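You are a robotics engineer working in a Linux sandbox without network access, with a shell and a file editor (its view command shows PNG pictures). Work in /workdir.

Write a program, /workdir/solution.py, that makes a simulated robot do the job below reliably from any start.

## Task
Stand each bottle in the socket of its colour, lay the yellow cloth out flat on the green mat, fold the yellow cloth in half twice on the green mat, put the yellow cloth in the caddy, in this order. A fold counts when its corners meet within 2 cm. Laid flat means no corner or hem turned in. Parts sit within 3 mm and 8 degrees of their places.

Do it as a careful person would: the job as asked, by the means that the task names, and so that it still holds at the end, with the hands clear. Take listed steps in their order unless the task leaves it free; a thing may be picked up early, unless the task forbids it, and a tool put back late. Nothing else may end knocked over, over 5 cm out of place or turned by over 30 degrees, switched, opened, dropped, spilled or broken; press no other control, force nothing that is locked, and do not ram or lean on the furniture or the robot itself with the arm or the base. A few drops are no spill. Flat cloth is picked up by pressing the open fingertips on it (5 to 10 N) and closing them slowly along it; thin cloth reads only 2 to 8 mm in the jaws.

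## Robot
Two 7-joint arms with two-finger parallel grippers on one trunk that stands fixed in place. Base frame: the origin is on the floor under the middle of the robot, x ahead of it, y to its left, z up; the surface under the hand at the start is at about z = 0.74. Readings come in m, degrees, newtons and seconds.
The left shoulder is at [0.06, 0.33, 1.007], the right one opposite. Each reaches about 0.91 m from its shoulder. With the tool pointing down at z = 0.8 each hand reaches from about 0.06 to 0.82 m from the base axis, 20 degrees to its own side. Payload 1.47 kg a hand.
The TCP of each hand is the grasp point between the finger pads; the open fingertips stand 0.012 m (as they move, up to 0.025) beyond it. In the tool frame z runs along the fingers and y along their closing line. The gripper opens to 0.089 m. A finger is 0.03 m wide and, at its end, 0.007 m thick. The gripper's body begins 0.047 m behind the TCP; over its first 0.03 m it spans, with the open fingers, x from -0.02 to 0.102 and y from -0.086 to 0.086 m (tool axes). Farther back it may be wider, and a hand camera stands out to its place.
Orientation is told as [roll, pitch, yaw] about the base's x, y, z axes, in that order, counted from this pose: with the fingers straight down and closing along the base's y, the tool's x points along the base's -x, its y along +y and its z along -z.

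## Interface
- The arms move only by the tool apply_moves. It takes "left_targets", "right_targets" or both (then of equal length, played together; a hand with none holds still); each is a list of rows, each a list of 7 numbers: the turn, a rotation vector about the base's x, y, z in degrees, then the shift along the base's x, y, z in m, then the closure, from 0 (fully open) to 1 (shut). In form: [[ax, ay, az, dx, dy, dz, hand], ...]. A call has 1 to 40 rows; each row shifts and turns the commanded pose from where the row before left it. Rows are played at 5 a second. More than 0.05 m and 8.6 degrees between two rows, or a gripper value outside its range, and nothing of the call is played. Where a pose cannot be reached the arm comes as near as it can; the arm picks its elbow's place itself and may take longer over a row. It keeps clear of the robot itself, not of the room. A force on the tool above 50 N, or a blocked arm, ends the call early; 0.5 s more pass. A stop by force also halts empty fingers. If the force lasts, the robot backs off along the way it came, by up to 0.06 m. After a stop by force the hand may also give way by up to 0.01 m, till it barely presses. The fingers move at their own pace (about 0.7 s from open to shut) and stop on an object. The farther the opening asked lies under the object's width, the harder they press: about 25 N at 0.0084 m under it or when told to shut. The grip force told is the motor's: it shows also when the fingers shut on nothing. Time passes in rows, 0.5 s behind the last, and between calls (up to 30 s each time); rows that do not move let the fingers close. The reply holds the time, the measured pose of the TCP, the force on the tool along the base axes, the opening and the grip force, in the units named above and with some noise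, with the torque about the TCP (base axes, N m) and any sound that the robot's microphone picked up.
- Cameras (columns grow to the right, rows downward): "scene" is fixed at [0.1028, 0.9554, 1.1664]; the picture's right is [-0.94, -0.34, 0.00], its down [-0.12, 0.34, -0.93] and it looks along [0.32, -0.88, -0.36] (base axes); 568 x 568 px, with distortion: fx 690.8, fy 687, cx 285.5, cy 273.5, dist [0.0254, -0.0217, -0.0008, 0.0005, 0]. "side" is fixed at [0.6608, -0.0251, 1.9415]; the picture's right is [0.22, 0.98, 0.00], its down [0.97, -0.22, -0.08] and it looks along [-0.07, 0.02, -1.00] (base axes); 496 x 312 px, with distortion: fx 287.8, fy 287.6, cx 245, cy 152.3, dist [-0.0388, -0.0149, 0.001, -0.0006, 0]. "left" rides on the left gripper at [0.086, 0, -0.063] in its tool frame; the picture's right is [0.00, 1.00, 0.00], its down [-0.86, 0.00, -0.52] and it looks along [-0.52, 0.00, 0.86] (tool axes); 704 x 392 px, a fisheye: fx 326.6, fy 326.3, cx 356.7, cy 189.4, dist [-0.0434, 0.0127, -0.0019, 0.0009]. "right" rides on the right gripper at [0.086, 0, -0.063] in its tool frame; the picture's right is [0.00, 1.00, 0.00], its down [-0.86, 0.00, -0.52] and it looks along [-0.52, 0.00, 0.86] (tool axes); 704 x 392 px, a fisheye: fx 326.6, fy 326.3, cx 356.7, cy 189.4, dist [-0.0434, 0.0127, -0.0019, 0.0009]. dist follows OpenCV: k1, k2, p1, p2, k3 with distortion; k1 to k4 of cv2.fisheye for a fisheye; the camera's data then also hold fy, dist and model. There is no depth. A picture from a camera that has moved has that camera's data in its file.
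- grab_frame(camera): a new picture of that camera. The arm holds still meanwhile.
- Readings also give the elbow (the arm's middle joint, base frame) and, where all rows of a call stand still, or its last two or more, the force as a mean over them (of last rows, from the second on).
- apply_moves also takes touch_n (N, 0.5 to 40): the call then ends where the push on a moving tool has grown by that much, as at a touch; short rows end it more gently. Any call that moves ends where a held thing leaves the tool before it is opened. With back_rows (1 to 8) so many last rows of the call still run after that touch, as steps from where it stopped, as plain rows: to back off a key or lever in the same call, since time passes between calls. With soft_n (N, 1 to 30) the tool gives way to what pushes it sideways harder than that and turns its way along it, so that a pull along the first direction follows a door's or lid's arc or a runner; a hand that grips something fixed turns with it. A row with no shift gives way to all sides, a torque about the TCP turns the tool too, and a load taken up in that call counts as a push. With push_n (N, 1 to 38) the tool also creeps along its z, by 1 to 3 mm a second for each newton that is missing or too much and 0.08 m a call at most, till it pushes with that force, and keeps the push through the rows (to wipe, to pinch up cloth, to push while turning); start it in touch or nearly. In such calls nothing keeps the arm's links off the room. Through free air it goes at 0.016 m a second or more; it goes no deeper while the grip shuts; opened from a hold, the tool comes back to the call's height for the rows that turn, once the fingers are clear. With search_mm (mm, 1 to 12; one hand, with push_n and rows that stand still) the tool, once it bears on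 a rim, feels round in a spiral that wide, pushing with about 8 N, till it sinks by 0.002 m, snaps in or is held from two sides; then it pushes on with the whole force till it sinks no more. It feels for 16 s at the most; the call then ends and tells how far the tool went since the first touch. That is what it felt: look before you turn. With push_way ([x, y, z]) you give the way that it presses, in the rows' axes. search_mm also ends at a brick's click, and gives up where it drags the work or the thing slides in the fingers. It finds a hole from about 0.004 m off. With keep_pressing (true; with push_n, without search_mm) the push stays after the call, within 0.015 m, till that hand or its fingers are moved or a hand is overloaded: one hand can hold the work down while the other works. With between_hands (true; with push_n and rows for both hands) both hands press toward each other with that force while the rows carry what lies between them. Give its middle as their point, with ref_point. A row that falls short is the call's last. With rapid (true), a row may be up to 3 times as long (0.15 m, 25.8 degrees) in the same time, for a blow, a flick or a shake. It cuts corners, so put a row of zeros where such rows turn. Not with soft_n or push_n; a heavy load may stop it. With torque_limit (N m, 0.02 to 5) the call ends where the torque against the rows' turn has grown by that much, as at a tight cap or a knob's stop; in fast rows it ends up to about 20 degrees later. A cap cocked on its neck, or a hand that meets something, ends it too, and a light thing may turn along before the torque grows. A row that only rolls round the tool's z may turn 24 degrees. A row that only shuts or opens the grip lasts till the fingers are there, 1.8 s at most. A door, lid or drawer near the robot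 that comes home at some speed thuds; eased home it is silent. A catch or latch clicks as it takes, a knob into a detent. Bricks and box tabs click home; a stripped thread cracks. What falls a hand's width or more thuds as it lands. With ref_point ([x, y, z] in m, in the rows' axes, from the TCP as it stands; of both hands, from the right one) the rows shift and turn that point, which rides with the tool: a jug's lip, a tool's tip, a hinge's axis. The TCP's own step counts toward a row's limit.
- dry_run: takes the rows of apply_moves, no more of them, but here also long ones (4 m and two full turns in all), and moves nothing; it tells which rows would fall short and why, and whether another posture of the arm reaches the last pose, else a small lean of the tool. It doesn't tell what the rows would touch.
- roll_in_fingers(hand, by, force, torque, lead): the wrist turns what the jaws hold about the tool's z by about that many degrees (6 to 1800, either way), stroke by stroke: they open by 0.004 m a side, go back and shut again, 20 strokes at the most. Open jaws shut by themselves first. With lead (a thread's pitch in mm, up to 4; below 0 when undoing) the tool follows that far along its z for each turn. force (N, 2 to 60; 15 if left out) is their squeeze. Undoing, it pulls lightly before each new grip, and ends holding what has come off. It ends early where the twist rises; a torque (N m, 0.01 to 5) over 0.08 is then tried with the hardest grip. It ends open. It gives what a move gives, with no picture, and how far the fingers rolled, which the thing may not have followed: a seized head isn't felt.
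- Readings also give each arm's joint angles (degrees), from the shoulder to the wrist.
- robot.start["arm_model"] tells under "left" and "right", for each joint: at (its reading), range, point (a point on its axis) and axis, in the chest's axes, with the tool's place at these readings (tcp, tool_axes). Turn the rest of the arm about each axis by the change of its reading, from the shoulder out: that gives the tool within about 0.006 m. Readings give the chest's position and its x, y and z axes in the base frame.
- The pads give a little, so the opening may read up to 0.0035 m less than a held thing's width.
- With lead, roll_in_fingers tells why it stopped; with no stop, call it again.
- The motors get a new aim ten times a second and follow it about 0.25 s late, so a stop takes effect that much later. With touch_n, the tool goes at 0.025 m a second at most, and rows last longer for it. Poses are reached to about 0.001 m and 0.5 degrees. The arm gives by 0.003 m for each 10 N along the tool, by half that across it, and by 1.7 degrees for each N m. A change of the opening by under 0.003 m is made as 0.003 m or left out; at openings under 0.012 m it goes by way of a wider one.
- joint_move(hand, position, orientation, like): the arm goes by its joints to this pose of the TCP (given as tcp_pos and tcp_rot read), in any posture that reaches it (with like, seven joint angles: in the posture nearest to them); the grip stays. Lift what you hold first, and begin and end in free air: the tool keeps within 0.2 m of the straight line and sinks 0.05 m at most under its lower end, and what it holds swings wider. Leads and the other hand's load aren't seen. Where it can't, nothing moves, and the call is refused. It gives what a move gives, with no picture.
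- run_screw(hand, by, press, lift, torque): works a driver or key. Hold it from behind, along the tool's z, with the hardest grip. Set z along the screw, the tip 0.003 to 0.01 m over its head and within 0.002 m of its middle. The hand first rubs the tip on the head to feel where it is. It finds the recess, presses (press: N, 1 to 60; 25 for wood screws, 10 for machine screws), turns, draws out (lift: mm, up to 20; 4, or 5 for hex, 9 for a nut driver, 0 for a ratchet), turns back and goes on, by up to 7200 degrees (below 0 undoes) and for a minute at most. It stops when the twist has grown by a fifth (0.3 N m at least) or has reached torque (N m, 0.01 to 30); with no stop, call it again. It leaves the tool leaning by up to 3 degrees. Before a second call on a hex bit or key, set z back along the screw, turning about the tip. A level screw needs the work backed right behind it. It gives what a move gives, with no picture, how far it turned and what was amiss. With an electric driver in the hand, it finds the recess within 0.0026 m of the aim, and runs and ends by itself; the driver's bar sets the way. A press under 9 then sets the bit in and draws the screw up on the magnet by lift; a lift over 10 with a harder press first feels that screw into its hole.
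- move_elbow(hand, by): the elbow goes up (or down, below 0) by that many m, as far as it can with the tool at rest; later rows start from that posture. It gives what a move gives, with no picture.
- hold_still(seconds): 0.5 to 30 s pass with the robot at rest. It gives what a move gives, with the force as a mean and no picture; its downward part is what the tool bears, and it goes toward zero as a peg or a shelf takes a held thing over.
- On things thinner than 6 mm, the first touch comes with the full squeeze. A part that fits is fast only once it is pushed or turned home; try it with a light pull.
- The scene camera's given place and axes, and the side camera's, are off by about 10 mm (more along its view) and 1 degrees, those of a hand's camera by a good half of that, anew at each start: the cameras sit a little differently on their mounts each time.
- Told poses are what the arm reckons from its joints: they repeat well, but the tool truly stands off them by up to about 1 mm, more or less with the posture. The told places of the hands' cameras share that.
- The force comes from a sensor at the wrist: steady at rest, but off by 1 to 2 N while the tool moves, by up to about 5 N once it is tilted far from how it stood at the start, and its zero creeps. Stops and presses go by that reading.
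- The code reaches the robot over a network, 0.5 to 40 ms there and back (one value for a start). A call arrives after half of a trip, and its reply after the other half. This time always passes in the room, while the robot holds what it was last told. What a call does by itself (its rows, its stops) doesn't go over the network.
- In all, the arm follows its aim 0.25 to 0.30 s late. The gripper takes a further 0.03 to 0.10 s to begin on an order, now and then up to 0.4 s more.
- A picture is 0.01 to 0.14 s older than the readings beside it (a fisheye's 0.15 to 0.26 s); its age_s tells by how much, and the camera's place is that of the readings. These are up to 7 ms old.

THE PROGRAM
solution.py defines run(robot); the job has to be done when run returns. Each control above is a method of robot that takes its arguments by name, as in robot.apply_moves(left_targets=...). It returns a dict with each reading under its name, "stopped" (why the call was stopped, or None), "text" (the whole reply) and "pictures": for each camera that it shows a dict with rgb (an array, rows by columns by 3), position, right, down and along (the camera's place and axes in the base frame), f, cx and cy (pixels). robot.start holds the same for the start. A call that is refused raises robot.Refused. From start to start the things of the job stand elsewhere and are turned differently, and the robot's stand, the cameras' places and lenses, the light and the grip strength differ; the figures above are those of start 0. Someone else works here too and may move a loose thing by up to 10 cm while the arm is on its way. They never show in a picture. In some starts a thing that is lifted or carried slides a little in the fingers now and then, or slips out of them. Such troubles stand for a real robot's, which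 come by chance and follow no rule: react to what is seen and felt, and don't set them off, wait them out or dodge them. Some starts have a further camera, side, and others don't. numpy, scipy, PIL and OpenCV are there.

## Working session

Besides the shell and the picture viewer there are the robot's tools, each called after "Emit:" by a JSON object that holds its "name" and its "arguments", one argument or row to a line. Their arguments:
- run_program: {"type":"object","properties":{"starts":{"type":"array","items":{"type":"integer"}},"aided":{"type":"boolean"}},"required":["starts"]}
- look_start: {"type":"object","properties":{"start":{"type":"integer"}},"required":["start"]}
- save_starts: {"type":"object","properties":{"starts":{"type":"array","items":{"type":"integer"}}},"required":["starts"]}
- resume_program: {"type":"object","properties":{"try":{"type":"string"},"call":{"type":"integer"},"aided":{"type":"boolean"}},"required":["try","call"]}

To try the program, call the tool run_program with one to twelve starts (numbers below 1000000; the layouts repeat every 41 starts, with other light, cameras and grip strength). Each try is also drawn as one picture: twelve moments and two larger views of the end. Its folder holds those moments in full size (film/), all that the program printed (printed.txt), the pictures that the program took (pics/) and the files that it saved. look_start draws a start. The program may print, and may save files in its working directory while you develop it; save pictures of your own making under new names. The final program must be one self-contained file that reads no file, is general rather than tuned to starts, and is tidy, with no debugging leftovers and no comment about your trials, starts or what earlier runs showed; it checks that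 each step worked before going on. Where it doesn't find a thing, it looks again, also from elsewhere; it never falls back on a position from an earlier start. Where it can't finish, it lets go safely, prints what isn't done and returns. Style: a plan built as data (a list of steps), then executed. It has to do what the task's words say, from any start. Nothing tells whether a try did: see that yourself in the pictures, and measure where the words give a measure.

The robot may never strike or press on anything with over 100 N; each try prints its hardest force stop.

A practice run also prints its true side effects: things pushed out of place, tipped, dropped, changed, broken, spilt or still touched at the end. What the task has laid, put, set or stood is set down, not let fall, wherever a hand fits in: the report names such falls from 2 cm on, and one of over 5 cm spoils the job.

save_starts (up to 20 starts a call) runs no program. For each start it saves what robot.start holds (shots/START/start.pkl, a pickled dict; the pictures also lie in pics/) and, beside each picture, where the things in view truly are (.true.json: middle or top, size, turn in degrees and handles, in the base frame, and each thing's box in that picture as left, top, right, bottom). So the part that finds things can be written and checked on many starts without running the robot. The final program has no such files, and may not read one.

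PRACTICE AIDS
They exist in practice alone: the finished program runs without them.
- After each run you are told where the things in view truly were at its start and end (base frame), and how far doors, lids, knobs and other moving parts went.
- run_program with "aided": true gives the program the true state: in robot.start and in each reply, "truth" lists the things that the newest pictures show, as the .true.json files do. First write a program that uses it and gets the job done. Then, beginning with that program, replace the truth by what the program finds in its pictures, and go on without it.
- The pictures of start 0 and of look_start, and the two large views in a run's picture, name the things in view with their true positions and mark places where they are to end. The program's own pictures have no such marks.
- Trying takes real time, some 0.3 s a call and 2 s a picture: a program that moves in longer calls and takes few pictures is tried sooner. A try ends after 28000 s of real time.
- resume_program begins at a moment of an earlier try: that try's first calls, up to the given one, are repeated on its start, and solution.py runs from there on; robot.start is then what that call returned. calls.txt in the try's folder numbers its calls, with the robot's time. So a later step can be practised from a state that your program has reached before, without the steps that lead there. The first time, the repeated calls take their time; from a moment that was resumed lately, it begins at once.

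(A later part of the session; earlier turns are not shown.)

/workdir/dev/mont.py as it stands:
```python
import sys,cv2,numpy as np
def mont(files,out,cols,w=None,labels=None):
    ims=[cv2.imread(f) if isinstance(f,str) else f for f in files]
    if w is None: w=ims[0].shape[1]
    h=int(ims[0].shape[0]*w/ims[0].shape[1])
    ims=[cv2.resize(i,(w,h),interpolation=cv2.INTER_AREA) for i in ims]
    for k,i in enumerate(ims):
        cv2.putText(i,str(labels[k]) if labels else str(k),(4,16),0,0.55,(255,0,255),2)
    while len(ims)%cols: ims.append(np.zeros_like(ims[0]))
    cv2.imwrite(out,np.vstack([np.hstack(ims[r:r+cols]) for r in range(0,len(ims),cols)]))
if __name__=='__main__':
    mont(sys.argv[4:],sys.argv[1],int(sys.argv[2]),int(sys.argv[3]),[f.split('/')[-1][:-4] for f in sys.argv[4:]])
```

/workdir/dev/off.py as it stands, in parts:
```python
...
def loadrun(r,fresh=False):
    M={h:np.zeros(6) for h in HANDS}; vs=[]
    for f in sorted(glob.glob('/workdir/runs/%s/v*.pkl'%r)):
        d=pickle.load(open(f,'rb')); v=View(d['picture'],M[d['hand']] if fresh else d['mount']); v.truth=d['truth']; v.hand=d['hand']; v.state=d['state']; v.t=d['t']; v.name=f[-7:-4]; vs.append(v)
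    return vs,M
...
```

Emit:
{"name": "run_program", "arguments": {
  "starts": [101,102,103,104,105,106,107,108,109,110,111,112],
  "aided": true
}}

```text
start 101: the program ran to its end; ended at 156 s after 88 calls; force stops 0; side effects: none; picture: runs/038_start101/film.png
truly, at the start (base frame, m): bike wash bottle middle [0.318, -0.217, 0.803], turned -110.0 degrees; wet lube bottle middle [0.31, -0.139, 0.799], turned -97.0 degrees; chain cleaner bottle middle [0.32, -0.065, 0.798], turned -84.0 degrees; dry lube bottle middle [0.422, -0.063, 0.799], turned -70.0 degrees; frame polish bottle middle [0.415, -0.135, 0.794], turned -70.0 degrees; tyre sealant bottle middle [0.424, -0.215, 0.801], turned -70.0 degrees; yellow cloth middle [0.449, 0.246, 0.758], its own corners [[0.466, 0.093, 0.743], [0.447, 0.229, 0.741], [0.354, 0.35, 0.741], [0.551, 0.265, 0.741]], 31% lying open; green mat top [0.51, 0.025, 0.74], turned -90.0 degrees; caddy top [0.375, -0.141, 0.744], turned -90.0 degrees; folded red jersey middle [0.405, -0.475, 0.771], turned -89.0 degrees; folded red jersey middle [0.415, -0.47, 0.75], turned -91.0 degrees; care caddy middle [0.41, -0.175, 0.755], turned -90.0 degrees; red junior jersey middle [0.723, 0.25, 0.772], its own corners (two of the hem, then the upper outer ends) [[0.644, 0.245, 0.741], [0.716, 0.253, 0.741], [0.772, 0.151, 0.741], [0.668, 0.326, 0.741]], the middle of its top edge [0.807, 0.227, 0.745], 21% lying open
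truly, at the end (base frame, m): bike wash bottle middle [0.519, -0.058, 0.803], turned -110.0 degrees; wet lube bottle middle [0.52, -0.132, 0.799], turned -99.0 degrees; chain cleaner bottle middle [0.521, -0.211, 0.798], turned -84.0 degrees; dry lube bottle middle [0.519, -0.294, 0.799], turned -70.0 degrees; frame polish bottle middle [0.378, -0.209, 0.763], turned 142.0 degrees; tyre sealant bottle middle [0.324, -0.294, 0.801], turned -69.0 degrees; yellow cloth middle [0.449, 0.246, 0.758], its own corners [[0.466, 0.093, 0.743], [0.447, 0.229, 0.741], [0.354, 0.35, 0.741], [0.551, 0.265, 0.741]], 31% lying open; green mat top [0.51, 0.025, 0.74], turned -90.0 degrees; caddy top [0.375, -0.141, 0.744], turned -90.0 degrees; care caddy middle [0.41, -0.175, 0.755], turned -90.0 degrees; new bearing middle [0.538, 0.513, 0.762], turned -90.0 degrees; scrap tin middle [0.625, 0.475, 0.754], turned -90.0 degrees; folded red jersey middle [0.405, -0.475, 0.771], turned -89.0 degrees; folded red jersey middle [0.415, -0.47, 0.75], turned -91.0 degrees; red steerer sleeve middle [0.54, 0.73, 0.765], turned -90.0 degrees; pedal leaflet middle [0.924, -0.085, 0.873], turned -90.0 degrees
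# red r slid [0, 0, -1] tilt 1 miss [-0.4, -1.0] end 2
# pur r slid [38, -9, 38] tilt 48 miss None end 98
# whi r slid [0, 0, 0] tilt 1 miss [2.7, -0.1] end 2
# blu r slid [0, 0, 0] tilt 0 miss [0.3, 1.0] end 3
# ora r slid [0, 0, 0] tilt 0 miss [-0.4, -0.1] end 1
# gre r slid [0, 0, 13] tilt 1 miss None end 1
# t 156 real 252

start 102: the program ran to its end; ended at 165 s after 92 calls; force stops 0; side effects: none; picture: runs/038_start102/film.png
truly, at the start (base frame, m): bike wash bottle middle [0.538, 0.152, 0.803], turned 164.0 degrees; wet lube bottle middle [0.615, 0.165, 0.799], turned 177.0 degrees; chain cleaner bottle middle [0.69, 0.16, 0.798], turned -170.0 degrees; dry lube bottle middle [0.699, 0.059, 0.799], turned -156.0 degrees; frame polish bottle middle [0.626, 0.061, 0.794], turned -156.0 degrees; tyre sealant bottle middle [0.547, 0.047, 0.801], turned -156.0 degrees; yellow cloth middle [0.544, 0.33, 0.76], its own corners [[0.581, 0.218, 0.741], [0.575, 0.329, 0.741], [0.422, 0.417, 0.741], [0.648, 0.344, 0.741]], 31% lying open; green mat top [0.61, 0.125, 0.74], turned -90.0 degrees; caddy top [0.618, 0.1, 0.744], turned -176.0 degrees; folded red jersey middle [0.505, -0.374, 0.771], turned -89.0 degrees; folded red jersey middle [0.515, -0.37, 0.75], turned -91.0 degrees; care caddy middle [0.586, 0.063, 0.755], turned -176.0 degrees
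truly, at the end (base frame, m): bike wash bottle middle [0.711, -0.038, 0.803], turned 164.0 degrees; wet lube bottle middle [0.635, -0.044, 0.799], turned 177.0 degrees; chain cleaner bottle middle [0.557, -0.048, 0.798], turned -170.0 degrees; dry lube bottle middle [0.474, -0.055, 0.799], turned -157.0 degrees; frame polish bottle middle [0.467, 0.041, 0.794], turned -156.0 degrees; tyre sealant bottle middle [0.46, 0.14, 0.801], turned -156.0 degrees; yellow cloth middle [0.544, 0.33, 0.76], its own corners [[0.581, 0.218, 0.741], [0.575, 0.329, 0.741], [0.422, 0.417, 0.741], [0.648, 0.344, 0.741]], 31% lying open; green mat top [0.61, 0.125, 0.74], turned -90.0 degrees; caddy top [0.618, 0.1, 0.744], turned -176.0 degrees; care caddy middle [0.586, 0.063, 0.755], turned -176.0 degrees; folded red jersey middle [0.505, -0.374, 0.771], turned -89.0 degrees; folded red jersey middle [0.515, -0.37, 0.75], turned -91.0 degrees; pedal leaflet middle [1.024, 0.015, 0.873], turned -90.0 degrees; new bearing middle [0.638, 0.613, 0.762], turned -90.0 degrees
# red l slid [0, 0, 0] tilt 0 miss [0.2, -0.1] end 0
# pur l slid [0, -1, 0] tilt 1 miss None end 0
# whi r slid [0, 0, 0] tilt 0 miss [0.8, -0.0] end 1
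# blu r slid [0, 0, -1] tilt 1 miss [0.1, -0.7] end 0
# ora l slid [0, 0, 0] tilt 0 miss [0.3, -0.7] end 1
# gre r slid [-1, 0, 0] tilt 0 miss [0.3, -0.3] end 1
# t 164 real 271

start 103: the program ran to its end; ended at 152 s after 86 calls; force stops 0; side effects: none; picture: runs/038_start103/film.png
truly, at the start (base frame, m): bike wash bottle middle [0.368, -0.117, 0.803], turned -110.0 degrees; wet lube bottle middle [0.36, -0.039, 0.799], turned -97.0 degrees; chain cleaner bottle middle [0.37, 0.035, 0.798], turned -84.0 degrees; dry lube bottle middle [0.472, 0.037, 0.799], turned -70.0 degrees; frame polish bottle middle [0.465, -0.035, 0.794], turned -70.0 degrees; tyre sealant bottle middle [0.474, -0.115, 0.801], turned -70.0 degrees; yellow cloth middle [0.471, 0.305, 0.762], its own corners [[0.522, 0.188, 0.741], [0.461, 0.289, 0.741], [0.351, 0.377, 0.741], [0.548, 0.328, 0.745]], 26% lying open; green mat top [0.56, 0.125, 0.74], turned -90.0 degrees; caddy top [0.425, -0.041, 0.744], turned -90.0 degrees; folded red jersey middle [0.455, -0.375, 0.771], turned -89.0 degrees; folded red jersey middle [0.465, -0.37, 0.75], turned -91.0 degrees; care caddy middle [0.46, -0.075, 0.755], turned -90.0 degrees
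truly, at the end (base frame, m): bike wash bottle middle [0.57, 0.044, 0.803], turned -110.0 degrees; wet lube bottle middle [0.57, -0.034, 0.799], turned -97.0 degrees; chain cleaner bottle middle [0.569, -0.111, 0.798], turned -84.0 degrees; dry lube bottle middle [0.569, -0.196, 0.799], turned -69.0 degrees; frame polish bottle middle [0.474, -0.195, 0.794], turned -70.0 degrees; tyre sealant bottle middle [0.375, -0.195, 0.801], turned -65.0 degrees; yellow cloth middle [0.471, 0.305, 0.762], its own corners [[0.522, 0.188, 0.741], [0.461, 0.289, 0.741], [0.351, 0.377, 0.741], [0.548, 0.328, 0.745]], 26% lying open; green mat top [0.56, 0.125, 0.74], turned -90.0 degrees; caddy top [0.425, -0.041, 0.744], turned -90.0 degrees; care caddy middle [0.46, -0.075, 0.755], turned -90.0 degrees; new bearing middle [0.588, 0.613, 0.762], turned -90.0 degrees; folded red jersey middle [0.455, -0.375, 0.771], turned -89.0 degrees; folded red jersey middle [0.465, -0.37, 0.75], turned -91.0 degrees; pedal leaflet middle [0.974, 0.015, 0.873], turned -90.0 degrees; scrap tin middle [0.675, 0.575, 0.754], turned -90.0 degrees
# red r slid [-1, 0, 0] tilt 0 miss [1.4, -1.3] end 1
# pur r slid [1, 0, 0] tilt 1 miss [1.1, 1.0] end 1
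# whi r slid [0, 0, 0] tilt 2 miss [0.3, 0.6] end 2
# blu r slid [0, -1, 0] tilt 1 miss [-0.3, -0.7] end 0
# ora r slid [0, 0, 0] tilt 0 miss [1.3, 0.3] end 1
# gre r slid [-1, 0, 0] tilt 0 miss [-0.9, -0.2] end 2
# t 152 real 284

start 104: the program ran to its end; ended at 153 s after 87 calls; force stops 0; side effects: none; picture: runs/038_start104/film.png
truly, at the start (base frame, m): bike wash bottle middle [0.409, 0.133, 0.803], turned 163.0 degrees; wet lube bottle middle [0.487, 0.145, 0.799], turned 175.0 degrees; chain cleaner bottle middle [0.561, 0.138, 0.798], turned -172.0 degrees; dry lube bottle middle [0.567, 0.036, 0.799], turned -158.0 degrees; frame polish bottle middle [0.495, 0.04, 0.794], turned -158.0 degrees; tyre sealant bottle middle [0.416, 0.028, 0.801], turned -158.0 degrees; yellow cloth middle [0.445, 0.326, 0.759], its own corners [[0.469, 0.197, 0.741], [0.472, 0.33, 0.741], [0.335, 0.42, 0.741], [0.556, 0.359, 0.741]], 32% lying open; green mat top [0.51, 0.125, 0.74], turned -90.0 degrees; caddy top [0.488, 0.08, 0.744], turned -178.0 degrees; folded red jersey middle [0.405, -0.375, 0.771], turned -89.0 degrees; folded red jersey middle [0.415, -0.37, 0.75], turned -91.0 degrees; care caddy middle [0.455, 0.043, 0.755], turned -178.0 degrees
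truly, at the end (base frame, m): bike wash bottle middle [0.578, -0.062, 0.803], turned 163.0 degrees; wet lube bottle middle [0.501, -0.065, 0.799], turned 176.0 degrees; chain cleaner bottle middle [0.423, -0.069, 0.798], turned -172.0 degrees; dry lube bottle middle [0.339, -0.072, 0.799], turned -158.0 degrees; frame polish bottle middle [0.335, 0.023, 0.794], turned -157.0 degrees; tyre sealant bottle middle [0.332, 0.123, 0.801], turned -158.0 degrees; yellow cloth middle [0.445, 0.326, 0.759], its own corners [[0.469, 0.197, 0.741], [0.472, 0.33, 0.741], [0.335, 0.42, 0.741], [0.556, 0.359, 0.741]], 32% lying open; green mat top [0.51, 0.125, 0.74], turned -90.0 degrees; caddy top [0.488, 0.08, 0.744], turned -178.0 degrees; care caddy middle [0.455, 0.043, 0.755], turned -178.0 degrees; new bearing middle [0.538, 0.613, 0.762], turned -90.0 degrees; folded red jersey middle [0.405, -0.375, 0.771], turned -89.0 degrees; folded red jersey middle [0.415, -0.37, 0.75], turned -91.0 degrees; scrap tin middle [0.625, 0.575, 0.754], turned -90.0 degrees; pedal leaflet middle [0.924, 0.015, 0.873], turned -90.0 degrees; red junior jersey middle [0.723, 0.35, 0.772], its own corners (two of the hem, then the upper outer ends) [[0.644, 0.345, 0.741], [0.716, 0.353, 0.741], [0.772, 0.251, 0.741], [0.668, 0.426, 0.741]], the middle of its top edge [0.807, 0.327, 0.745], 21% lying open
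# red l slid [0, 0, 0] tilt 1 miss [-0.3, -0.2] end 1
# pur l slid [-1, -1, 0] tilt 1 miss None end 0
# whi r slid [-1, 0, -1] tilt 0 miss [0.9, 0.1] end 0
# blu r slid [1, 0, 0] tilt 1 miss [-0.8, 0.1] end 1
# ora r slid [0, -1, 1] tilt 1 miss [-0.5, 0.5] end 0
# gre r slid [1, -1, -1] tilt 1 miss [0.0, 0.0] end 1
# t 153 real 283

start 105: the program ran to its end; ended at 148 s after 88 calls; force stops 0; side effects: none; picture: runs/038_start105/film.png
truly, at the start (base frame, m): bike wash bottle middle [0.544, 0.064, 0.803], turned 65.0 degrees; wet lube bottle middle [0.545, -0.015, 0.799], turned 78.0 degrees; chain cleaner bottle middle [0.528, -0.088, 0.798], turned 91.0 degrees; dry lube bottle middle [0.427, -0.08, 0.799], turned 105.0 degrees; frame polish bottle middle [0.44, -0.009, 0.794], turned 105.0 degrees; tyre sealant bottle middle [0.439, 0.071, 0.801], turned 105.0 degrees; yellow cloth middle [0.495, 0.326, 0.759], its own corners [[0.513, 0.183, 0.741], [0.522, 0.33, 0.741], [0.385, 0.42, 0.741], [0.606, 0.359, 0.741]], 32% lying open; green mat top [0.56, 0.125, 0.74], turned -90.0 degrees; caddy top [0.481, -0.007, 0.744], turned 85.0 degrees; care caddy middle [0.449, 0.03, 0.755], turned 85.0 degrees; folded red jersey middle [0.455, -0.375, 0.771], turned -89.0 degrees; folded red jersey middle [0.465, -0.37, 0.75], turned -91.0 degrees
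truly, at the end (base frame, m): bike wash bottle middle [0.328, -0.078, 0.803], turned 65.0 degrees; wet lube bottle middle [0.336, -0.002, 0.799], turned 78.0 degrees; chain cleaner bottle middle [0.477, -0.081, 0.765], turned -64.0 degrees; dry lube bottle middle [0.35, 0.16, 0.799], turned 102.0 degrees; frame polish bottle middle [0.444, 0.151, 0.794], turned 105.0 degrees; tyre sealant bottle middle [0.544, 0.142, 0.801], turned 105.0 degrees; yellow cloth middle [0.495, 0.326, 0.759], its own corners [[0.513, 0.183, 0.741], [0.522, 0.33, 0.741], [0.385, 0.42, 0.741], [0.606, 0.359, 0.741]], 32% lying open; green mat top [0.56, 0.125, 0.74], turned -90.0 degrees; caddy top [0.481, -0.007, 0.744], turned 85.0 degrees; care caddy middle [0.449, 0.03, 0.755], turned 85.0 degrees; new bearing middle [0.588, 0.613, 0.762], turned -90.0 degrees; folded red jersey middle [0.455, -0.375, 0.771], turned -89.0 degrees; folded red jersey middle [0.465, -0.37, 0.75], turned -91.0 degrees; scrap tin middle [0.675, 0.575, 0.754], turned -90.0 degrees
# red r slid [0, 0, 1] tilt 1 miss [0.8, -0.7] end 1
# pur r slid [1, 0, 1] tilt 1 miss [0.8, 0.6] end 1
# whi r slid [0, 0, 1] tilt 1 miss [2.8, 1.7] end 1
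# blu r slid [1, 0, -1] tilt 0 miss [-0.9, 1.8] end 1
# ora r slid [31, 7, 34] tilt 42 miss None end 205
# gre r slid [-1, 0, 0] tilt 0 miss [-0.4, 2.3] end 1
# t 148 real 251

start 106: the program crashed; ended at 15 s after 8 calls; force stops 0; side effects: none; picture: runs/038_start106/film.png
truly, at the start (base frame, m): bike wash bottle middle [0.418, -0.117, 0.803], turned -110.0 degrees; wet lube bottle middle [0.41, -0.039, 0.799], turned -97.0 degrees; chain cleaner bottle middle [0.42, 0.035, 0.798], turned -84.0 degrees; dry lube bottle middle [0.522, 0.037, 0.799], turned -70.0 degrees; frame polish bottle middle [0.515, -0.035, 0.794], turned -70.0 degrees; tyre sealant bottle middle [0.524, -0.115, 0.801], turned -70.0 degrees; yellow cloth middle [0.504, 0.279, 0.759], its own corners [[0.547, 0.14, 0.741], [0.555, 0.294, 0.745], [0.376, 0.384, 0.741], [0.564, 0.262, 0.757]], 29% lying open; green mat top [0.61, 0.125, 0.74], turned -90.0 degrees; caddy top [0.475, -0.041, 0.744], turned -90.0 degrees; care caddy middle [0.51, -0.075, 0.755], turned -90.0 degrees; folded red jersey middle [0.505, -0.374, 0.771], turned -89.0 degrees; folded red jersey middle [0.515, -0.37, 0.75], turned -91.0 degrees
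truly, at the end (base frame, m): bike wash bottle middle [0.418, -0.117, 0.803], turned -110.0 degrees; wet lube bottle middle [0.41, -0.039, 0.799], turned -97.0 degrees; chain cleaner bottle middle [0.42, 0.035, 0.798], turned -84.0 degrees; dry lube bottle middle [0.522, 0.037, 0.799], turned -70.0 degrees; frame polish bottle middle [0.515, -0.035, 0.794], turned -70.0 degrees; tyre sealant bottle middle [0.524, -0.115, 0.801], turned -70.0 degrees; yellow cloth middle [0.504, 0.279, 0.759], its own corners [[0.547, 0.14, 0.741], [0.555, 0.294, 0.745], [0.376, 0.384, 0.741], [0.564, 0.262, 0.757]], 29% lying open; green mat top [0.61, 0.125, 0.74], turned -90.0 degrees; caddy top [0.475, -0.041, 0.744], turned -90.0 degrees; care caddy middle [0.51, -0.075, 0.755], turned -90.0 degrees; folded red jersey middle [0.505, -0.374, 0.771], turned -89.0 degrees; folded red jersey middle [0.515, -0.37, 0.75], turned -91.0 degrees; new bearing middle [0.638, 0.613, 0.762], turned -90.0 degrees
Traceback (most recent call last):
  File "solution.py", line 1371, in run
    job=Job(robot); survey(job)
                    ~~~~~~^^^^^
  File "solution.py", line 883, in survey
    views.append(job.look_from(hand, middle + vec(*shift) * SIDE[hand], 0.2, yaw))
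                 ~~~~~~~~~~~~~^^^^^^^^^^^^^^^^^^^^^^^^^^^^^^^^^^^^^^^^^^^^^^^^^^^
  File "solution.py", line 847, in look_from
    self.arms.travel({hand: reachable(hand, pose)}, rest=2)
    ~~~~~~~~~~~~~~~~^^^^^^^^^^^^^^^^^^^^^^^^^^^^^^^^^^^^^^^
  File "solution.py", line 412, in travel
    self.go(ways, **options)
    ~~~~~~~^^^^^^^^^^^^^^^^^
  File "solution.py", line 388, in go
    self.play({h: r + [[0] * 6 + [r[-1][6]]] * rest for h, r in rows.items()}, **options)
    ~~~~~~~~~^^^^^^^^^^^^^^^^^^^^^^^^^^^^^^^^^^^^^^^^^^^^^^^^^^^^^^^^^^^^^^^^^^^^^^^^^^^^
  File "solution.py", line 1291, in _log_play
    _play(self, rows, **options)
    ~~~~~^^^^^^^^^^^^^^^^^^^^^^^
  File "solution.py", line 373, in play
    raise Trouble(self.reply["stopped"])
<run_path>.Trouble: stopped in row 10 (right hand): the arm was blocked (forearm on something outside); the commanded pose is now the measured one

start 107: the program ran to its end; ended at 122 s after 69 calls; force stops 0; side effects: none; picture: runs/038_start107/film.png
truly, at the start (base frame, m): bike wash bottle middle [0.368, -0.117, 0.803], turned -110.0 degrees; wet lube bottle middle [0.36, -0.039, 0.799], turned -97.0 degrees; chain cleaner bottle middle [0.37, 0.035, 0.798], turned -84.0 degrees; dry lube bottle middle [0.472, 0.037, 0.799], turned -70.0 degrees; frame polish bottle middle [0.465, -0.035, 0.794], turned -70.0 degrees; tyre sealant bottle middle [0.474, -0.115, 0.801], turned -70.0 degrees; yellow cloth middle [0.536, 0.301, 0.763], its own corners [[0.57, 0.178, 0.741], [0.564, 0.311, 0.741], [0.433, 0.429, 0.741], [0.601, 0.29, 0.745]], 26% lying open; green mat top [0.56, 0.125, 0.74], turned -90.0 degrees; caddy top [0.425, -0.041, 0.744], turned -90.0 degrees; folded red jersey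 middle [0.455, -0.375, 0.771], turned -89.0 degrees; folded red jersey middle [0.465, -0.37, 0.75], turned -91.0 degrees; care caddy middle [0.46, -0.075, 0.755], turned -90.0 degrees; red junior jersey middle [0.773, 0.35, 0.772], its own corners (two of the hem, then the upper outer ends) [[0.694, 0.345, 0.741], [0.766, 0.354, 0.741], [0.822, 0.251, 0.741], [0.718, 0.426, 0.741]], the middle of its top edge [0.857, 0.327, 0.745], 21% lying open
truly, at the end (base frame, m): bike wash bottle middle [0.441, -0.002, 0.767], turned -86.0 degrees; wet lube bottle middle [0.36, -0.039, 0.799], turned -97.0 degrees; chain cleaner bottle middle [0.37, 0.035, 0.798], turned -84.0 degrees; dry lube bottle middle [0.571, -0.194, 0.799], turned -70.0 degrees; frame polish bottle middle [0.476, -0.194, 0.794], turned -70.0 degrees; tyre sealant bottle middle [0.376, -0.195, 0.801], turned -70.0 degrees; yellow cloth middle [0.536, 0.301, 0.763], its own corners [[0.57, 0.178, 0.741], [0.564, 0.311, 0.741], [0.433, 0.429, 0.741], [0.601, 0.29, 0.745]], 26% lying open; green mat top [0.56, 0.125, 0.74], turned -90.0 degrees; caddy top [0.425, -0.041, 0.744], turned -90.0 degrees; care caddy middle [0.46, -0.075, 0.755], turned -90.0 degrees; folded red jersey middle [0.455, -0.375, 0.771], turned -89.0 degrees; folded red jersey middle [0.465, -0.37, 0.75], turned -91.0 degrees; red junior jersey middle [0.773, 0.35, 0.772], its own corners (two of the hem, then the upper outer ends) [[0.694, 0.345, 0.741], [0.766, 0.354, 0.741], [0.822, 0.251, 0.741], [0.718, 0.426, 0.741]], the middle of its top edge [0.857, 0.327, 0.745], 21% lying open; pedal leaflet middle [0.974, 0.015, 0.873], turned -90.0 degrees
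# red r slid [1, 0, 0] tilt 1 miss [-1.0, 0.0] end 1
# pur r slid [0, 1, 0] tilt 0 miss [-0.4, 0.1] end 2
# whi r slid [0, 0, 0] tilt 1 miss [0.8, -0.4] end 1
# blu r slid [-124, -26, 76] tilt 90 miss None end 137
# blu l
# TROUBLE the blue bottle is not where it was
# t 122 real 222

start 108: the program ran to its end; ended at 153 s after 86 calls; force stops 0; side effects: none; picture: runs/038_start108/film.png
truly, at the start (base frame, m): bike wash bottle middle [0.418, -0.117, 0.803], turned -110.0 degrees; wet lube bottle middle [0.41, -0.039, 0.799], turned -97.0 degrees; chain cleaner bottle middle [0.42, 0.035, 0.798], turned -84.0 degrees; dry lube bottle middle [0.522, 0.037, 0.799], turned -70.0 degrees; frame polish bottle middle [0.515, -0.035, 0.794], turned -70.0 degrees; tyre sealant bottle middle [0.524, -0.115, 0.801], turned -70.0 degrees; yellow cloth middle [0.551, 0.304, 0.762], its own corners [[0.589, 0.194, 0.741], [0.554, 0.303, 0.741], [0.472, 0.349, 0.745], [0.585, 0.292, 0.746]], 22% lying open; green mat top [0.61, 0.125, 0.74], turned -90.0 degrees; caddy top [0.475, -0.041, 0.744], turned -90.0 degrees; folded red jersey middle [0.505, -0.375, 0.771], turned -89.0 degrees; folded red jersey middle [0.515, -0.371, 0.75], turned -91.0 degrees; care caddy middle [0.51, -0.075, 0.755], turned -90.0 degrees
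truly, at the end (base frame, m): bike wash bottle middle [0.619, 0.042, 0.803], turned -110.0 degrees; wet lube bottle middle [0.621, -0.033, 0.799], turned -97.0 degrees; chain cleaner bottle middle [0.619, -0.11, 0.798], turned -84.0 degrees; dry lube bottle middle [0.62, -0.195, 0.799], turned -70.0 degrees; frame polish bottle middle [0.525, -0.196, 0.794], turned -70.0 degrees; tyre sealant bottle middle [0.424, -0.194, 0.801], turned -70.0 degrees; yellow cloth middle [0.551, 0.304, 0.762], its own corners [[0.589, 0.194, 0.741], [0.554, 0.303, 0.741], [0.472, 0.349, 0.745], [0.585, 0.292, 0.746]], 22% lying open; green mat top [0.61, 0.125, 0.74], turned -90.0 degrees; caddy top [0.475, -0.041, 0.744], turned -90.0 degrees; care caddy middle [0.51, -0.075, 0.755], turned -90.0 degrees; folded red jersey middle [0.505, -0.375, 0.771], turned -89.0 degrees; folded red jersey middle [0.515, -0.371, 0.75], turned -91.0 degrees; new bearing middle [0.638, 0.613, 0.762], turned -90.0 degrees; pedal leaflet middle [1.024, 0.015, 0.873], turned -90.0 degrees
# red r slid [-1, 0, 0] tilt 1 miss [-1.0, -1.0] end 1
# pur r slid [1, 0, 0] tilt 0 miss [2.5, 1.1] end 1
# whi r slid [0, 0, 0] tilt 0 miss [0.8, 1.0] end 0
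# blu r slid [1, 0, 0] tilt 1 miss [0.8, 0.8] end 2
# ora r slid [0, 0, 0] tilt 0 miss [0.6, 1.0] end 1
# gre r slid [0, 0, 0] tilt 1 miss None end 1
# t 153 real 258

start 109: the program ran to its end; ended at 145 s after 85 calls; force stops 0; side effects: none; picture: runs/038_start109/film.png
truly, at the start (base frame, m): bike wash bottle middle [0.515, 0.075, 0.803], turned 72.0 degrees; wet lube bottle middle [0.525, -0.003, 0.799], turned 85.0 degrees; chain cleaner bottle middle [0.518, -0.077, 0.798], turned 98.0 degrees; dry lube bottle middle [0.416, -0.082, 0.799], turned 112.0 degrees; frame polish bottle middle [0.42, -0.01, 0.794], turned 112.0 degrees; tyre sealant bottle middle [0.409, 0.07, 0.801], turned 112.0 degrees; yellow cloth middle [0.495, 0.326, 0.759], its own corners [[0.518, 0.19, 0.744], [0.523, 0.329, 0.741], [0.385, 0.42, 0.741], [0.606, 0.359, 0.741]], 32% lying open; green mat top [0.56, 0.125, 0.74], turned -90.0 degrees; caddy top [0.46, -0.003, 0.744], turned 92.0 degrees; folded red jersey middle [0.455, -0.375, 0.771], turned -89.0 degrees; folded red jersey middle [0.465, -0.371, 0.75], turned -91.0 degrees; care caddy middle [0.424, 0.03, 0.755], turned 92.0 degrees; red junior jersey middle [0.773, 0.349, 0.772], its own corners (two of the hem, then the upper outer ends) [[0.694, 0.345, 0.741], [0.766, 0.353, 0.741], [0.822, 0.251, 0.741], [0.718, 0.426, 0.741]], the middle of its top edge [0.857, 0.327, 0.745], 21% lying open
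truly, at the end (base frame, m): bike wash bottle middle [0.318, -0.091, 0.803], turned 72.0 degrees; wet lube bottle middle [0.315, -0.015, 0.799], turned 83.0 degrees; chain cleaner bottle middle [0.364, 0.076, 0.784], turned 92.0 degrees; dry lube bottle middle [0.309, 0.145, 0.799], turned 112.0 degrees; frame polish bottle middle [0.404, 0.15, 0.794], turned 111.0 degrees; tyre sealant bottle middle [0.505, 0.152, 0.801], turned 107.0 degrees; yellow cloth middle [0.495, 0.326, 0.759], its own corners [[0.518, 0.19, 0.744], [0.523, 0.329, 0.741], [0.385, 0.42, 0.741], [0.606, 0.359, 0.741]], 32% lying open; green mat top [0.56, 0.125, 0.74], turned -90.0 degrees; caddy top [0.46, -0.003, 0.744], turned 92.0 degrees; care caddy middle [0.424, 0.03, 0.755], turned 92.0 degrees; new bearing middle [0.588, 0.613, 0.762], turned -90.0 degrees; folded red jersey middle [0.455, -0.375, 0.771], turned -89.0 degrees; folded red jersey middle [0.465, -0.371, 0.75], turned -91.0 degrees; scrap tin middle [0.675, 0.575, 0.754], turned -90.0 degrees
# red r slid [0, 0, 0] tilt 0 miss [0.9, -1.8] end 2
# pur r slid [0, 0, 1] tilt 0 miss [-0.1, -0.9] end 1
# whi r slid [-1, 0, -1] tilt 2 miss [1.1, 1.4] end 1
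# blu r slid [0, 1, -1] tilt 1 miss [0.3, 0.9] end 1
# ora r slid [29, 6, 35] tilt 45 miss None end 53
# gre r slid [-1, 0, 3] tilt 0 miss [-0.5, -2.0] end 1
# t 145 real 251

start 110: the program ran to its end; ended at 98 s after 57 calls; force stops 0; side effects: none; picture: runs/038_start110/film.png
truly, at the start (base frame, m): bike wash bottle middle [0.418, -0.117, 0.803], turned -110.0 degrees; wet lube bottle middle [0.41, -0.039, 0.799], turned -97.0 degrees; chain cleaner bottle middle [0.42, 0.035, 0.798], turned -84.0 degrees; dry lube bottle middle [0.522, 0.037, 0.799], turned -70.0 degrees; frame polish bottle middle [0.515, -0.035, 0.794], turned -70.0 degrees; tyre sealant bottle middle [0.524, -0.115, 0.801], turned -70.0 degrees; yellow cloth middle [0.542, 0.258, 0.759], its own corners [[0.574, 0.119, 0.741], [0.546, 0.258, 0.741], [0.428, 0.382, 0.741], [0.631, 0.272, 0.741]], 31% lying open; green mat top [0.61, 0.125, 0.74], turned -90.0 degrees; caddy top [0.475, -0.041, 0.744], turned -90.0 degrees; folded red jersey middle [0.505, -0.374, 0.771], turned -89.0 degrees; folded red jersey middle [0.515, -0.37, 0.75], turned -91.0 degrees; care caddy middle [0.51, -0.075, 0.755], turned -90.0 degrees
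truly, at the end (base frame, m): bike wash bottle middle [0.432, -0.135, 0.803], turned -112.0 degrees; wet lube bottle middle [0.427, -0.056, 0.799], turned -100.0 degrees; chain cleaner bottle middle [0.441, 0.017, 0.798], turned -87.0 degrees; dry lube bottle middle [0.586, -0.176, 0.782], turned -111.0 degrees; frame polish bottle middle [0.535, -0.218, 0.794], turned -72.0 degrees; tyre sealant bottle middle [0.436, -0.212, 0.801], turned -73.0 degrees; yellow cloth middle [0.542, 0.258, 0.759], its own corners [[0.574, 0.119, 0.741], [0.546, 0.258, 0.741], [0.428, 0.382, 0.741], [0.631, 0.272, 0.741]], 31% lying open; green mat top [0.61, 0.125, 0.74], turned -90.0 degrees; caddy top [0.492, -0.062, 0.744], turned -93.0 degrees; care caddy middle [0.526, -0.097, 0.755], turned -93.0 degrees; folded red jersey middle [0.505, -0.374, 0.771], turned -89.0 degrees; folded red jersey middle [0.515, -0.37, 0.75], turned -91.0 degrees; new bearing middle [0.638, 0.613, 0.762], turned -90.0 degrees
# red r slid [0, 1, 0] tilt 0 miss [-0.4, -0.8] end 1
# pur r slid [0, 0, 1] tilt 0 miss [-0.9, -0.6] end 0
# whi r slid [-6, -18, 37] tilt 36 miss None end 39
# blu r
# TROUBLE the blue bottle is not where it was
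# t 98 real 179

start 111: the program ran to its end; ended at 152 s after 86 calls; force stops 0; side effects: none; picture: runs/038_start111/film.png
truly, at the start (base frame, m): bike wash bottle middle [0.368, -0.117, 0.803], turned -110.0 degrees; wet lube bottle middle [0.36, -0.039, 0.799], turned -97.0 degrees; chain cleaner bottle middle [0.37, 0.035, 0.798], turned -84.0 degrees; dry lube bottle middle [0.472, 0.037, 0.799], turned -70.0 degrees; frame polish bottle middle [0.465, -0.035, 0.794], turned -70.0 degrees; tyre sealant bottle middle [0.474, -0.115, 0.801], turned -70.0 degrees; yellow cloth middle [0.501, 0.314, 0.763], its own corners [[0.51, 0.164, 0.748], [0.514, 0.322, 0.741], [0.409, 0.4, 0.753], [0.539, 0.301, 0.757]], 19% lying open; green mat top [0.56, 0.125, 0.74], turned -90.0 degrees; caddy top [0.425, -0.041, 0.744], turned -90.0 degrees; folded red jersey middle [0.455, -0.375, 0.771], turned -89.0 degrees; folded red jersey middle [0.465, -0.37, 0.75], turned -91.0 degrees; care caddy middle [0.46, -0.075, 0.755], turned -90.0 degrees
truly, at the end (base frame, m): bike wash bottle middle [0.569, 0.043, 0.803], turned -109.0 degrees; wet lube bottle middle [0.57, -0.034, 0.799], turned -97.0 degrees; chain cleaner bottle middle [0.571, -0.111, 0.798], turned -84.0 degrees; dry lube bottle middle [0.57, -0.194, 0.799], turned -70.0 degrees; frame polish bottle middle [0.476, -0.195, 0.794], turned -70.0 degrees; tyre sealant bottle middle [0.375, -0.195, 0.801], turned -70.0 degrees; yellow cloth middle [0.501, 0.314, 0.763], its own corners [[0.51, 0.164, 0.748], [0.514, 0.322, 0.741], [0.409, 0.4, 0.753], [0.539, 0.301, 0.757]], 19% lying open; green mat top [0.56, 0.125, 0.74], turned -90.0 degrees; caddy top [0.425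, -0.041, 0.744], turned -90.0 degrees; care caddy middle [0.46, -0.075, 0.755], turned -90.0 degrees; new bearing middle [0.588, 0.613, 0.762], turned -90.0 degrees; folded red jersey middle [0.455, -0.375, 0.771], turned -89.0 degrees; folded red jersey middle [0.465, -0.37, 0.75], turned -91.0 degrees; pedal leaflet middle [0.974, 0.015, 0.873], turned -90.0 degrees; scrap tin middle [0.675, 0.575, 0.754], turned -90.0 degrees
# red r slid [0, 0, 0] tilt 1 miss [-0.1, -0.9] end 0
# pur r slid [0, 0, -1] tilt 0 miss [1.0, -0.2] end 1
# whi r slid [0, 0, 0] tilt 1 miss [1.1, -0.2] end 1
# blu r slid [0, 1, 0] tilt 0 miss [0.2, 1.1] end 1
# ora r slid [0, 0, 0] tilt 0 miss [-0.4, -0.5] end 1
# gre r slid [1, 0, 0] tilt 1 miss [-0.1, 0.1] end 2
# t 152 real 285

start 112: the program ran to its end; ended at 150 s after 87 calls; force stops 0; side effects: none; picture: runs/038_start112/film.png
truly, at the start (base frame, m): bike wash bottle middle [0.318, -0.117, 0.803], turned -110.0 degrees; wet lube bottle middle [0.31, -0.039, 0.799], turned -97.0 degrees; chain cleaner bottle middle [0.32, 0.035, 0.798], turned -84.0 degrees; dry lube bottle middle [0.422, 0.037, 0.799], turned -70.0 degrees; frame polish bottle middle [0.415, -0.035, 0.794], turned -70.0 degrees; tyre sealant bottle middle [0.424, -0.115, 0.801], turned -70.0 degrees; yellow cloth middle [0.439, 0.303, 0.76], its own corners [[0.471, 0.171, 0.741], [0.439, 0.299, 0.741], [0.338, 0.405, 0.741], [0.525, 0.337, 0.741]], 26% lying open; green mat top [0.51, 0.125, 0.74], turned -90.0 degrees; caddy top [0.375, -0.041, 0.744], turned -90.0 degrees; folded red jersey middle [0.405, -0.375, 0.771], turned -89.0 degrees; care caddy middle [0.41, -0.075, 0.755], turned -90.0 degrees; folded red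 jersey middle [0.415, -0.37, 0.75], turned -91.0 degrees; red junior jersey middle [0.723, 0.35, 0.772], its own corners (two of the hem, then the upper outer ends) [[0.644, 0.345, 0.741], [0.716, 0.353, 0.741], [0.772, 0.251, 0.741], [0.668, 0.426, 0.741]], the middle of its top edge [0.807, 0.327, 0.745], 21% lying open
truly, at the end (base frame, m): bike wash bottle middle [0.519, 0.043, 0.803], turned -110.0 degrees; wet lube bottle middle [0.52, -0.032, 0.799], turned -100.0 degrees; chain cleaner bottle middle [0.519, -0.111, 0.798], turned -83.0 degrees; dry lube bottle middle [0.519, -0.195, 0.799], turned -70.0 degrees; frame polish bottle middle [0.425, -0.195, 0.794], turned -70.0 degrees; tyre sealant bottle middle [0.325, -0.196, 0.801], turned -70.0 degrees; yellow cloth middle [0.439, 0.303, 0.76], its own corners [[0.471, 0.171, 0.741], [0.439, 0.299, 0.741], [0.338, 0.405, 0.741], [0.525, 0.337, 0.741]], 26% lying open; green mat top [0.51, 0.125, 0.74], turned -90.0 degrees; caddy top [0.375, -0.041, 0.744], turned -90.0 degrees; care caddy middle [0.41, -0.075, 0.755], turned -90.0 degrees; new bearing middle [0.538, 0.613, 0.762], turned -90.0 degrees; scrap tin middle [0.625, 0.575, 0.754], turned -90.0 degrees; folded red jersey middle [0.405, -0.375, 0.771], turned -89.0 degrees; folded red jersey middle [0.415, -0.37, 0.75], turned -91.0 degrees; pedal leaflet middle [0.924, 0.015, 0.873], turned -90.0 degrees; red junior jersey middle [0.723, 0.35, 0.772], its own corners (two of the hem, then the upper outer ends) [[0.644, 0.345, 0.741], [0.716, 0.353, 0.741], [0.772, 0.251, 0.741], [0.668, 0.426, 0.741]], the middle of its top edge [0.807, 0.327, 0.745], 21% lying open
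# red r slid [0, 0, 0] tilt 0 miss [-0.5, 0.0] end 2
# pur r slid [-1, -1, 1] tilt 1 miss [-0.2, 1.0] end 1
# whi r slid [-1, 0, 0] tilt 0 miss [2.3, 1.9] end 2
# blu r slid [0, 0, 0] tilt 0 miss [-1.0, -0.8] end 2
# ora r slid [0, 0, 0] tilt 0 miss [0.7, 1.3] end 2
# gre r slid [0, 0, 0] tilt 0 miss [0.0, 0.5] end 1
# t 150 real 274
```

```bash
cd /workdir/runs; for s in 101:purple 105:orange 107:blue 109:orange 110:white; do n=${s%:*}; b=${s#*:}; echo "== $n"; grep -A9 "^plan $b" 038_start$n/log.txt | head -10 | grep -v "^plan\|^hover" | cut -c1-330; done; echo; cat 038_start106/log.txt | cut -c1-330
```

```text
== 101
   . n14 t64.4 r4 r[0.4168, -0.134, 0.8854] y-135 l[-0.0, -0.0] F[0.0, 0.1, -0.2] g51.7 b[-0.35  1.32] 
   . n12 t69.0 r4 r[0.4163, -0.134, 0.7865] y-135 l[-0.0, -0.0] F[-0.1, 0.1, -0.2] g51.7 b[-0.41  1.28] 
   . n1 t70.2 r2 r[0.4163, -0.1339, 0.7865] y-135 l[-0.0, -0.0] F[-0.1, 0.4, 0.2] g36.5 b[-0.41  1.28] 
   . n14 t73.6 r5 r[0.4256, -0.2944, 0.8269] y-135 l[-0.0, 0.0] F[-0.5, 2.9, 0.7] g23.2 b[-0.38  1.32] 
   . n11 t74.8 r2 r[0.4253, -0.2948, 0.8242] y-135 l[-0.0, -0.0] F[-1.6, 0.9, -0.5] g22.8 b[-0.38  1.31] TOUCH
depth [-0.0008 -0.      0.0372]
   . n1 t76.0 r2 r[0.4265, -0.2952, 0.8243] y-135 l[0.0, -0.0] F[-0.2, 0.2, -0.5] g52.1 b[-0.38  1.32] 
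   . n5 t77.6 r2 r[0.4252, -0.2942, 0.8852] y-135 l[-0.0, -0.0] F[0.0, 0.1, -0.5] g52.1 b[-0.36  1.32] 
== 105
   . n8 t115.4 r2 r[0.5297, -0.0877, 0.8846] y-150 l[0.0, -0.0] F[0.0, 0.1, 0.0] g54.8 b[-0.4   1.25] 
   . n12 t119.8 r4 r[0.5299, -0.0876, 0.7874] y-150 l[-0.0, 0.0] F[0.0, 0.1, 0.0] g54.8 b[-0.4   1.22] 
   . n1 t121.3 r2 r[0.5297, -0.0873, 0.7877] y-150 l[-0.0, 0.0] F[-0.6, 0.9, 0.2] g40.8 b[-0.4   1.22] 
   . n17 t125.2 r7 r[0.3463, 0.0729, 0.8295] y-151 l[1.0, -0.0] F[3.8, -1.9, 2.4] g36.7 b[-0.32  1.25] 
   . n12 t127.1 r3 r[0.3438, 0.0747, 0.8131] y-150 l[0.0, -0.0] F[-0.1, 0.0, -0.5] g36.4 b[-0.32  1.25] TOUCH
depth [ 0.0008 -0.0002  0.0261]
   . n1 t128.0 r2 r[0.3424, 0.0747, 0.8127] y-150 l[-0.0, 0.0] F[-0.1, 0.4, 0.0] g55.6 b[-0.32  1.25] 
   . n5 t129.5 r2 r[0.3427, 0.0746, 0.8855] y-150 l[-0.0, 0.0] F[0.2, 0.2, -0.2] g55.6 b[-0.33  1.27] 
== 107
   . n8 t98.8 r3 r[0.3685, -0.117, 0.8853] y-150 l[-0.0, -0.0] F[-0.2, 0.2, 0.0] g60.3 b[-0.39  1.31] 
   . n11 t102.9 r4 r[0.3678, -0.1183, 0.7966] y-150 l[-0.0, 0.0] F[-0.3, 0.1, 0.2] g60.3 b[-0.38  1.31] 
   . n1 t104.4 r3 r[0.3676, -0.1181, 0.7969] y-150 l[-0.0, 0.0] F[-0.4, 0.0, 0.2] g45.6 b[-0.38  1.31] 
   . n18 t108.0 r6 r[0.5614, 0.0358, 0.8364] y-150 l[-0.0, 0.0] F[-0.2, 0.0, 0.1] g0.0 b[-0.32  1.19]  stopped in row 16 (right hand): the held thing left the tool; the commanded pose is now the measured
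   . n12 t111.0 r4 r[0.571, 0.0435, 0.7933] y-150 l[-0.0, 0.0] F[-0.3, -0.1, 0.3] g0.0 b[-0.31  1.16] 
depth [ 0.0004  0.0004 -0.0037]
   . n1 t112.1 r2 r[0.5713, 0.0428, 0.7933] y-150 l[-0.0, 0.0] F[-0.3, 0.2, 0.0] g61.2 b[-0.31  1.17] 
   . n6 t113.9 r2 r[0.5696, 0.0427, 0.8856] y-150 l[0.0, -0.0] F[-0.3, 0.2, 0.0] g61.2 b[-0.31  1.19] 
== 109
   . n7 t113.5 r2 r[0.5187, -0.0764, 0.8848] y-135 l[-0.0, -0.0] F[0.5, 0.2, -0.2] g54.9 b[-0.38  1.26] 
   . n12 t118.1 r4 r[0.5177, -0.0773, 0.7874] y-135 l[0.0, 0.0] F[0.2, 0.3, 0.0] g54.9 b[-0.38  1.24] 
   . n1 t119.6 r3 r[0.5174, -0.0776, 0.7877] y-135 l[0.0, 0.0] F[-1.0, 0.1, 0.2] g40.8 b[-0.38  1.24] 
   . n17 t123.5 r7 r[0.3177, 0.0614, 0.8298] y-136 l[1.0, -0.0] F[4.4, -0.7, 2.4] g36.0 b[-0.32  1.28] 
   . n12 t124.6 r2 r[0.3169, 0.0618, 0.8299] y-135 l[1.0, -0.0] F[2.2, 0.3, 1.8] g36.0 b[-0.32  1.28] TOUCH
depth [ 0.0036 -0.0005  0.0429]
   . n1 t125.5 r2 r[0.314, 0.0621, 0.8289] y-135 l[0.0, -0.0] F[0.3, 0.4, 0.1] g56.1 b[-0.32  1.28] 
   . n5 t127.1 r2 r[0.3132, 0.0622, 0.8854] y-135 l[-0.0, 0.0] F[0.3, 0.2, -0.1] g56.1 b[-0.33  1.29] 
== 110
   . n8 t81.5 r3 r[0.522, 0.0371, 0.8851] y-135 l[0.0, 0.0] F[0.0, 0.3, 0.1] g48.4 b[-0.25  1.26] 
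   . tuck right [-116.0, -30.0, 148.0, 91.0, 17.0, 64.0, -17.0] [-123.0, -28.0, 158.0, 92.0, 11.0, 63.0, -14.0] [[0.18, -0.19, 1.24], [0.23, -0.27, 1.26]] t82.5 r1 
   . n12 t86.9 r5 r[0.5233, 0.0376, 0.7885] y-135 l[-0.0, -0.0] F[0.1, 0.1, 0.2] g48.4 b[-0.23  1.24] 
   . n1 t87.8 r2 r[0.5233, 0.0377, 0.7888] y-135 l[0.0, 0.0] F[-0.2, 0.4, 0.7] g31.6 b[-0.23  1.24] 
   . n18 t92.0 r8 r[0.6182, -0.1893, 0.8317] y-135 l[-1.0, 1.0] F[-3.9, 6.4, 4.0] g25.2 b[-0.31  1.26] 
   . n12 t93.0 r2 r[0.6175, -0.1878, 0.8332] y-135 l[-2.0, 2.0] F[-3.4, 3.0, 3.3] g23.2 b[-0.31  1.26] TOUCH
depth [-0.0026  0.0066  0.0442]
   . n1 t94.5 r2 r[0.6178, -0.1875, 0.8328] y-135 l[-2.0, 2.0] F[0.2, 0.3, 0.2] g46.8 b[-0.31  1.26] 

   . tuck right [35.0, -20.0, -13.0, 126.0, -4.0, 74.0, -156.0] [10.0, -19.0, 8.0, 126.0, 3.0, 74.0, -163.0] [[0.01, -0.33, 1.3], [0.04, -0.42, 1.31]] t1.4 r2 
   . n27 t7.4 r6 l[0.5078, 0.2506, 1.0201] y180 l[22.0, 0.0] F[0.1, 0.0, 0.7] g89.0 b[0.23 1.29] r[0.5072, -0.1494, 1.0198] y-180 l[22.0, 0.0] F[-0.2, 0.3, -0.2] g89.0 b[-0.36  1.32] 
caddy [ 0.48  -0.053  0.   ] 5.264328956604004
   . n7 t9.7 r2 l[0.3587, 0.4597, 0.9792] y180 l[0.0, -0.0] F[0.5, 0.1, 0.0] g89.0 b[0.23 1.3 ] 
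   . n12 t12.7 r3 r[0.513, -0.1352, 0.939] y-250 l[7.0, -21.0] F[0.0, -0.5, 0.0] g89.0 b[-0.4   1.25] 
   . n15 t15.2 r3 r[0.5051, -0.1102, 0.9409] y-192 l[16.0, -3.0] F[0.0, 0.3, 0.0] g89.0 b[-0.46  1.26]  the right forearm leant on something, up to 18 N stopped in row 10 (right hand): the arm was blocked (forearm on something outside); the commanded po
```

```bash
cd /workdir/dev; cat > c4.py <<'E'
from off import *
ims=[]
for n,k in ((101,1),(105,4),(107,3),(109,4),(110,2)):
    vs,M=loadrun('038_start%d'%n)
    for v in vs[8+4*k+1:8+4*k+4]: ims.append(v.rgb[...,::-1].copy())
mont(ims,'m1.png',3,w=500)
E
python3 c4.py
```

```text
(no output)
```

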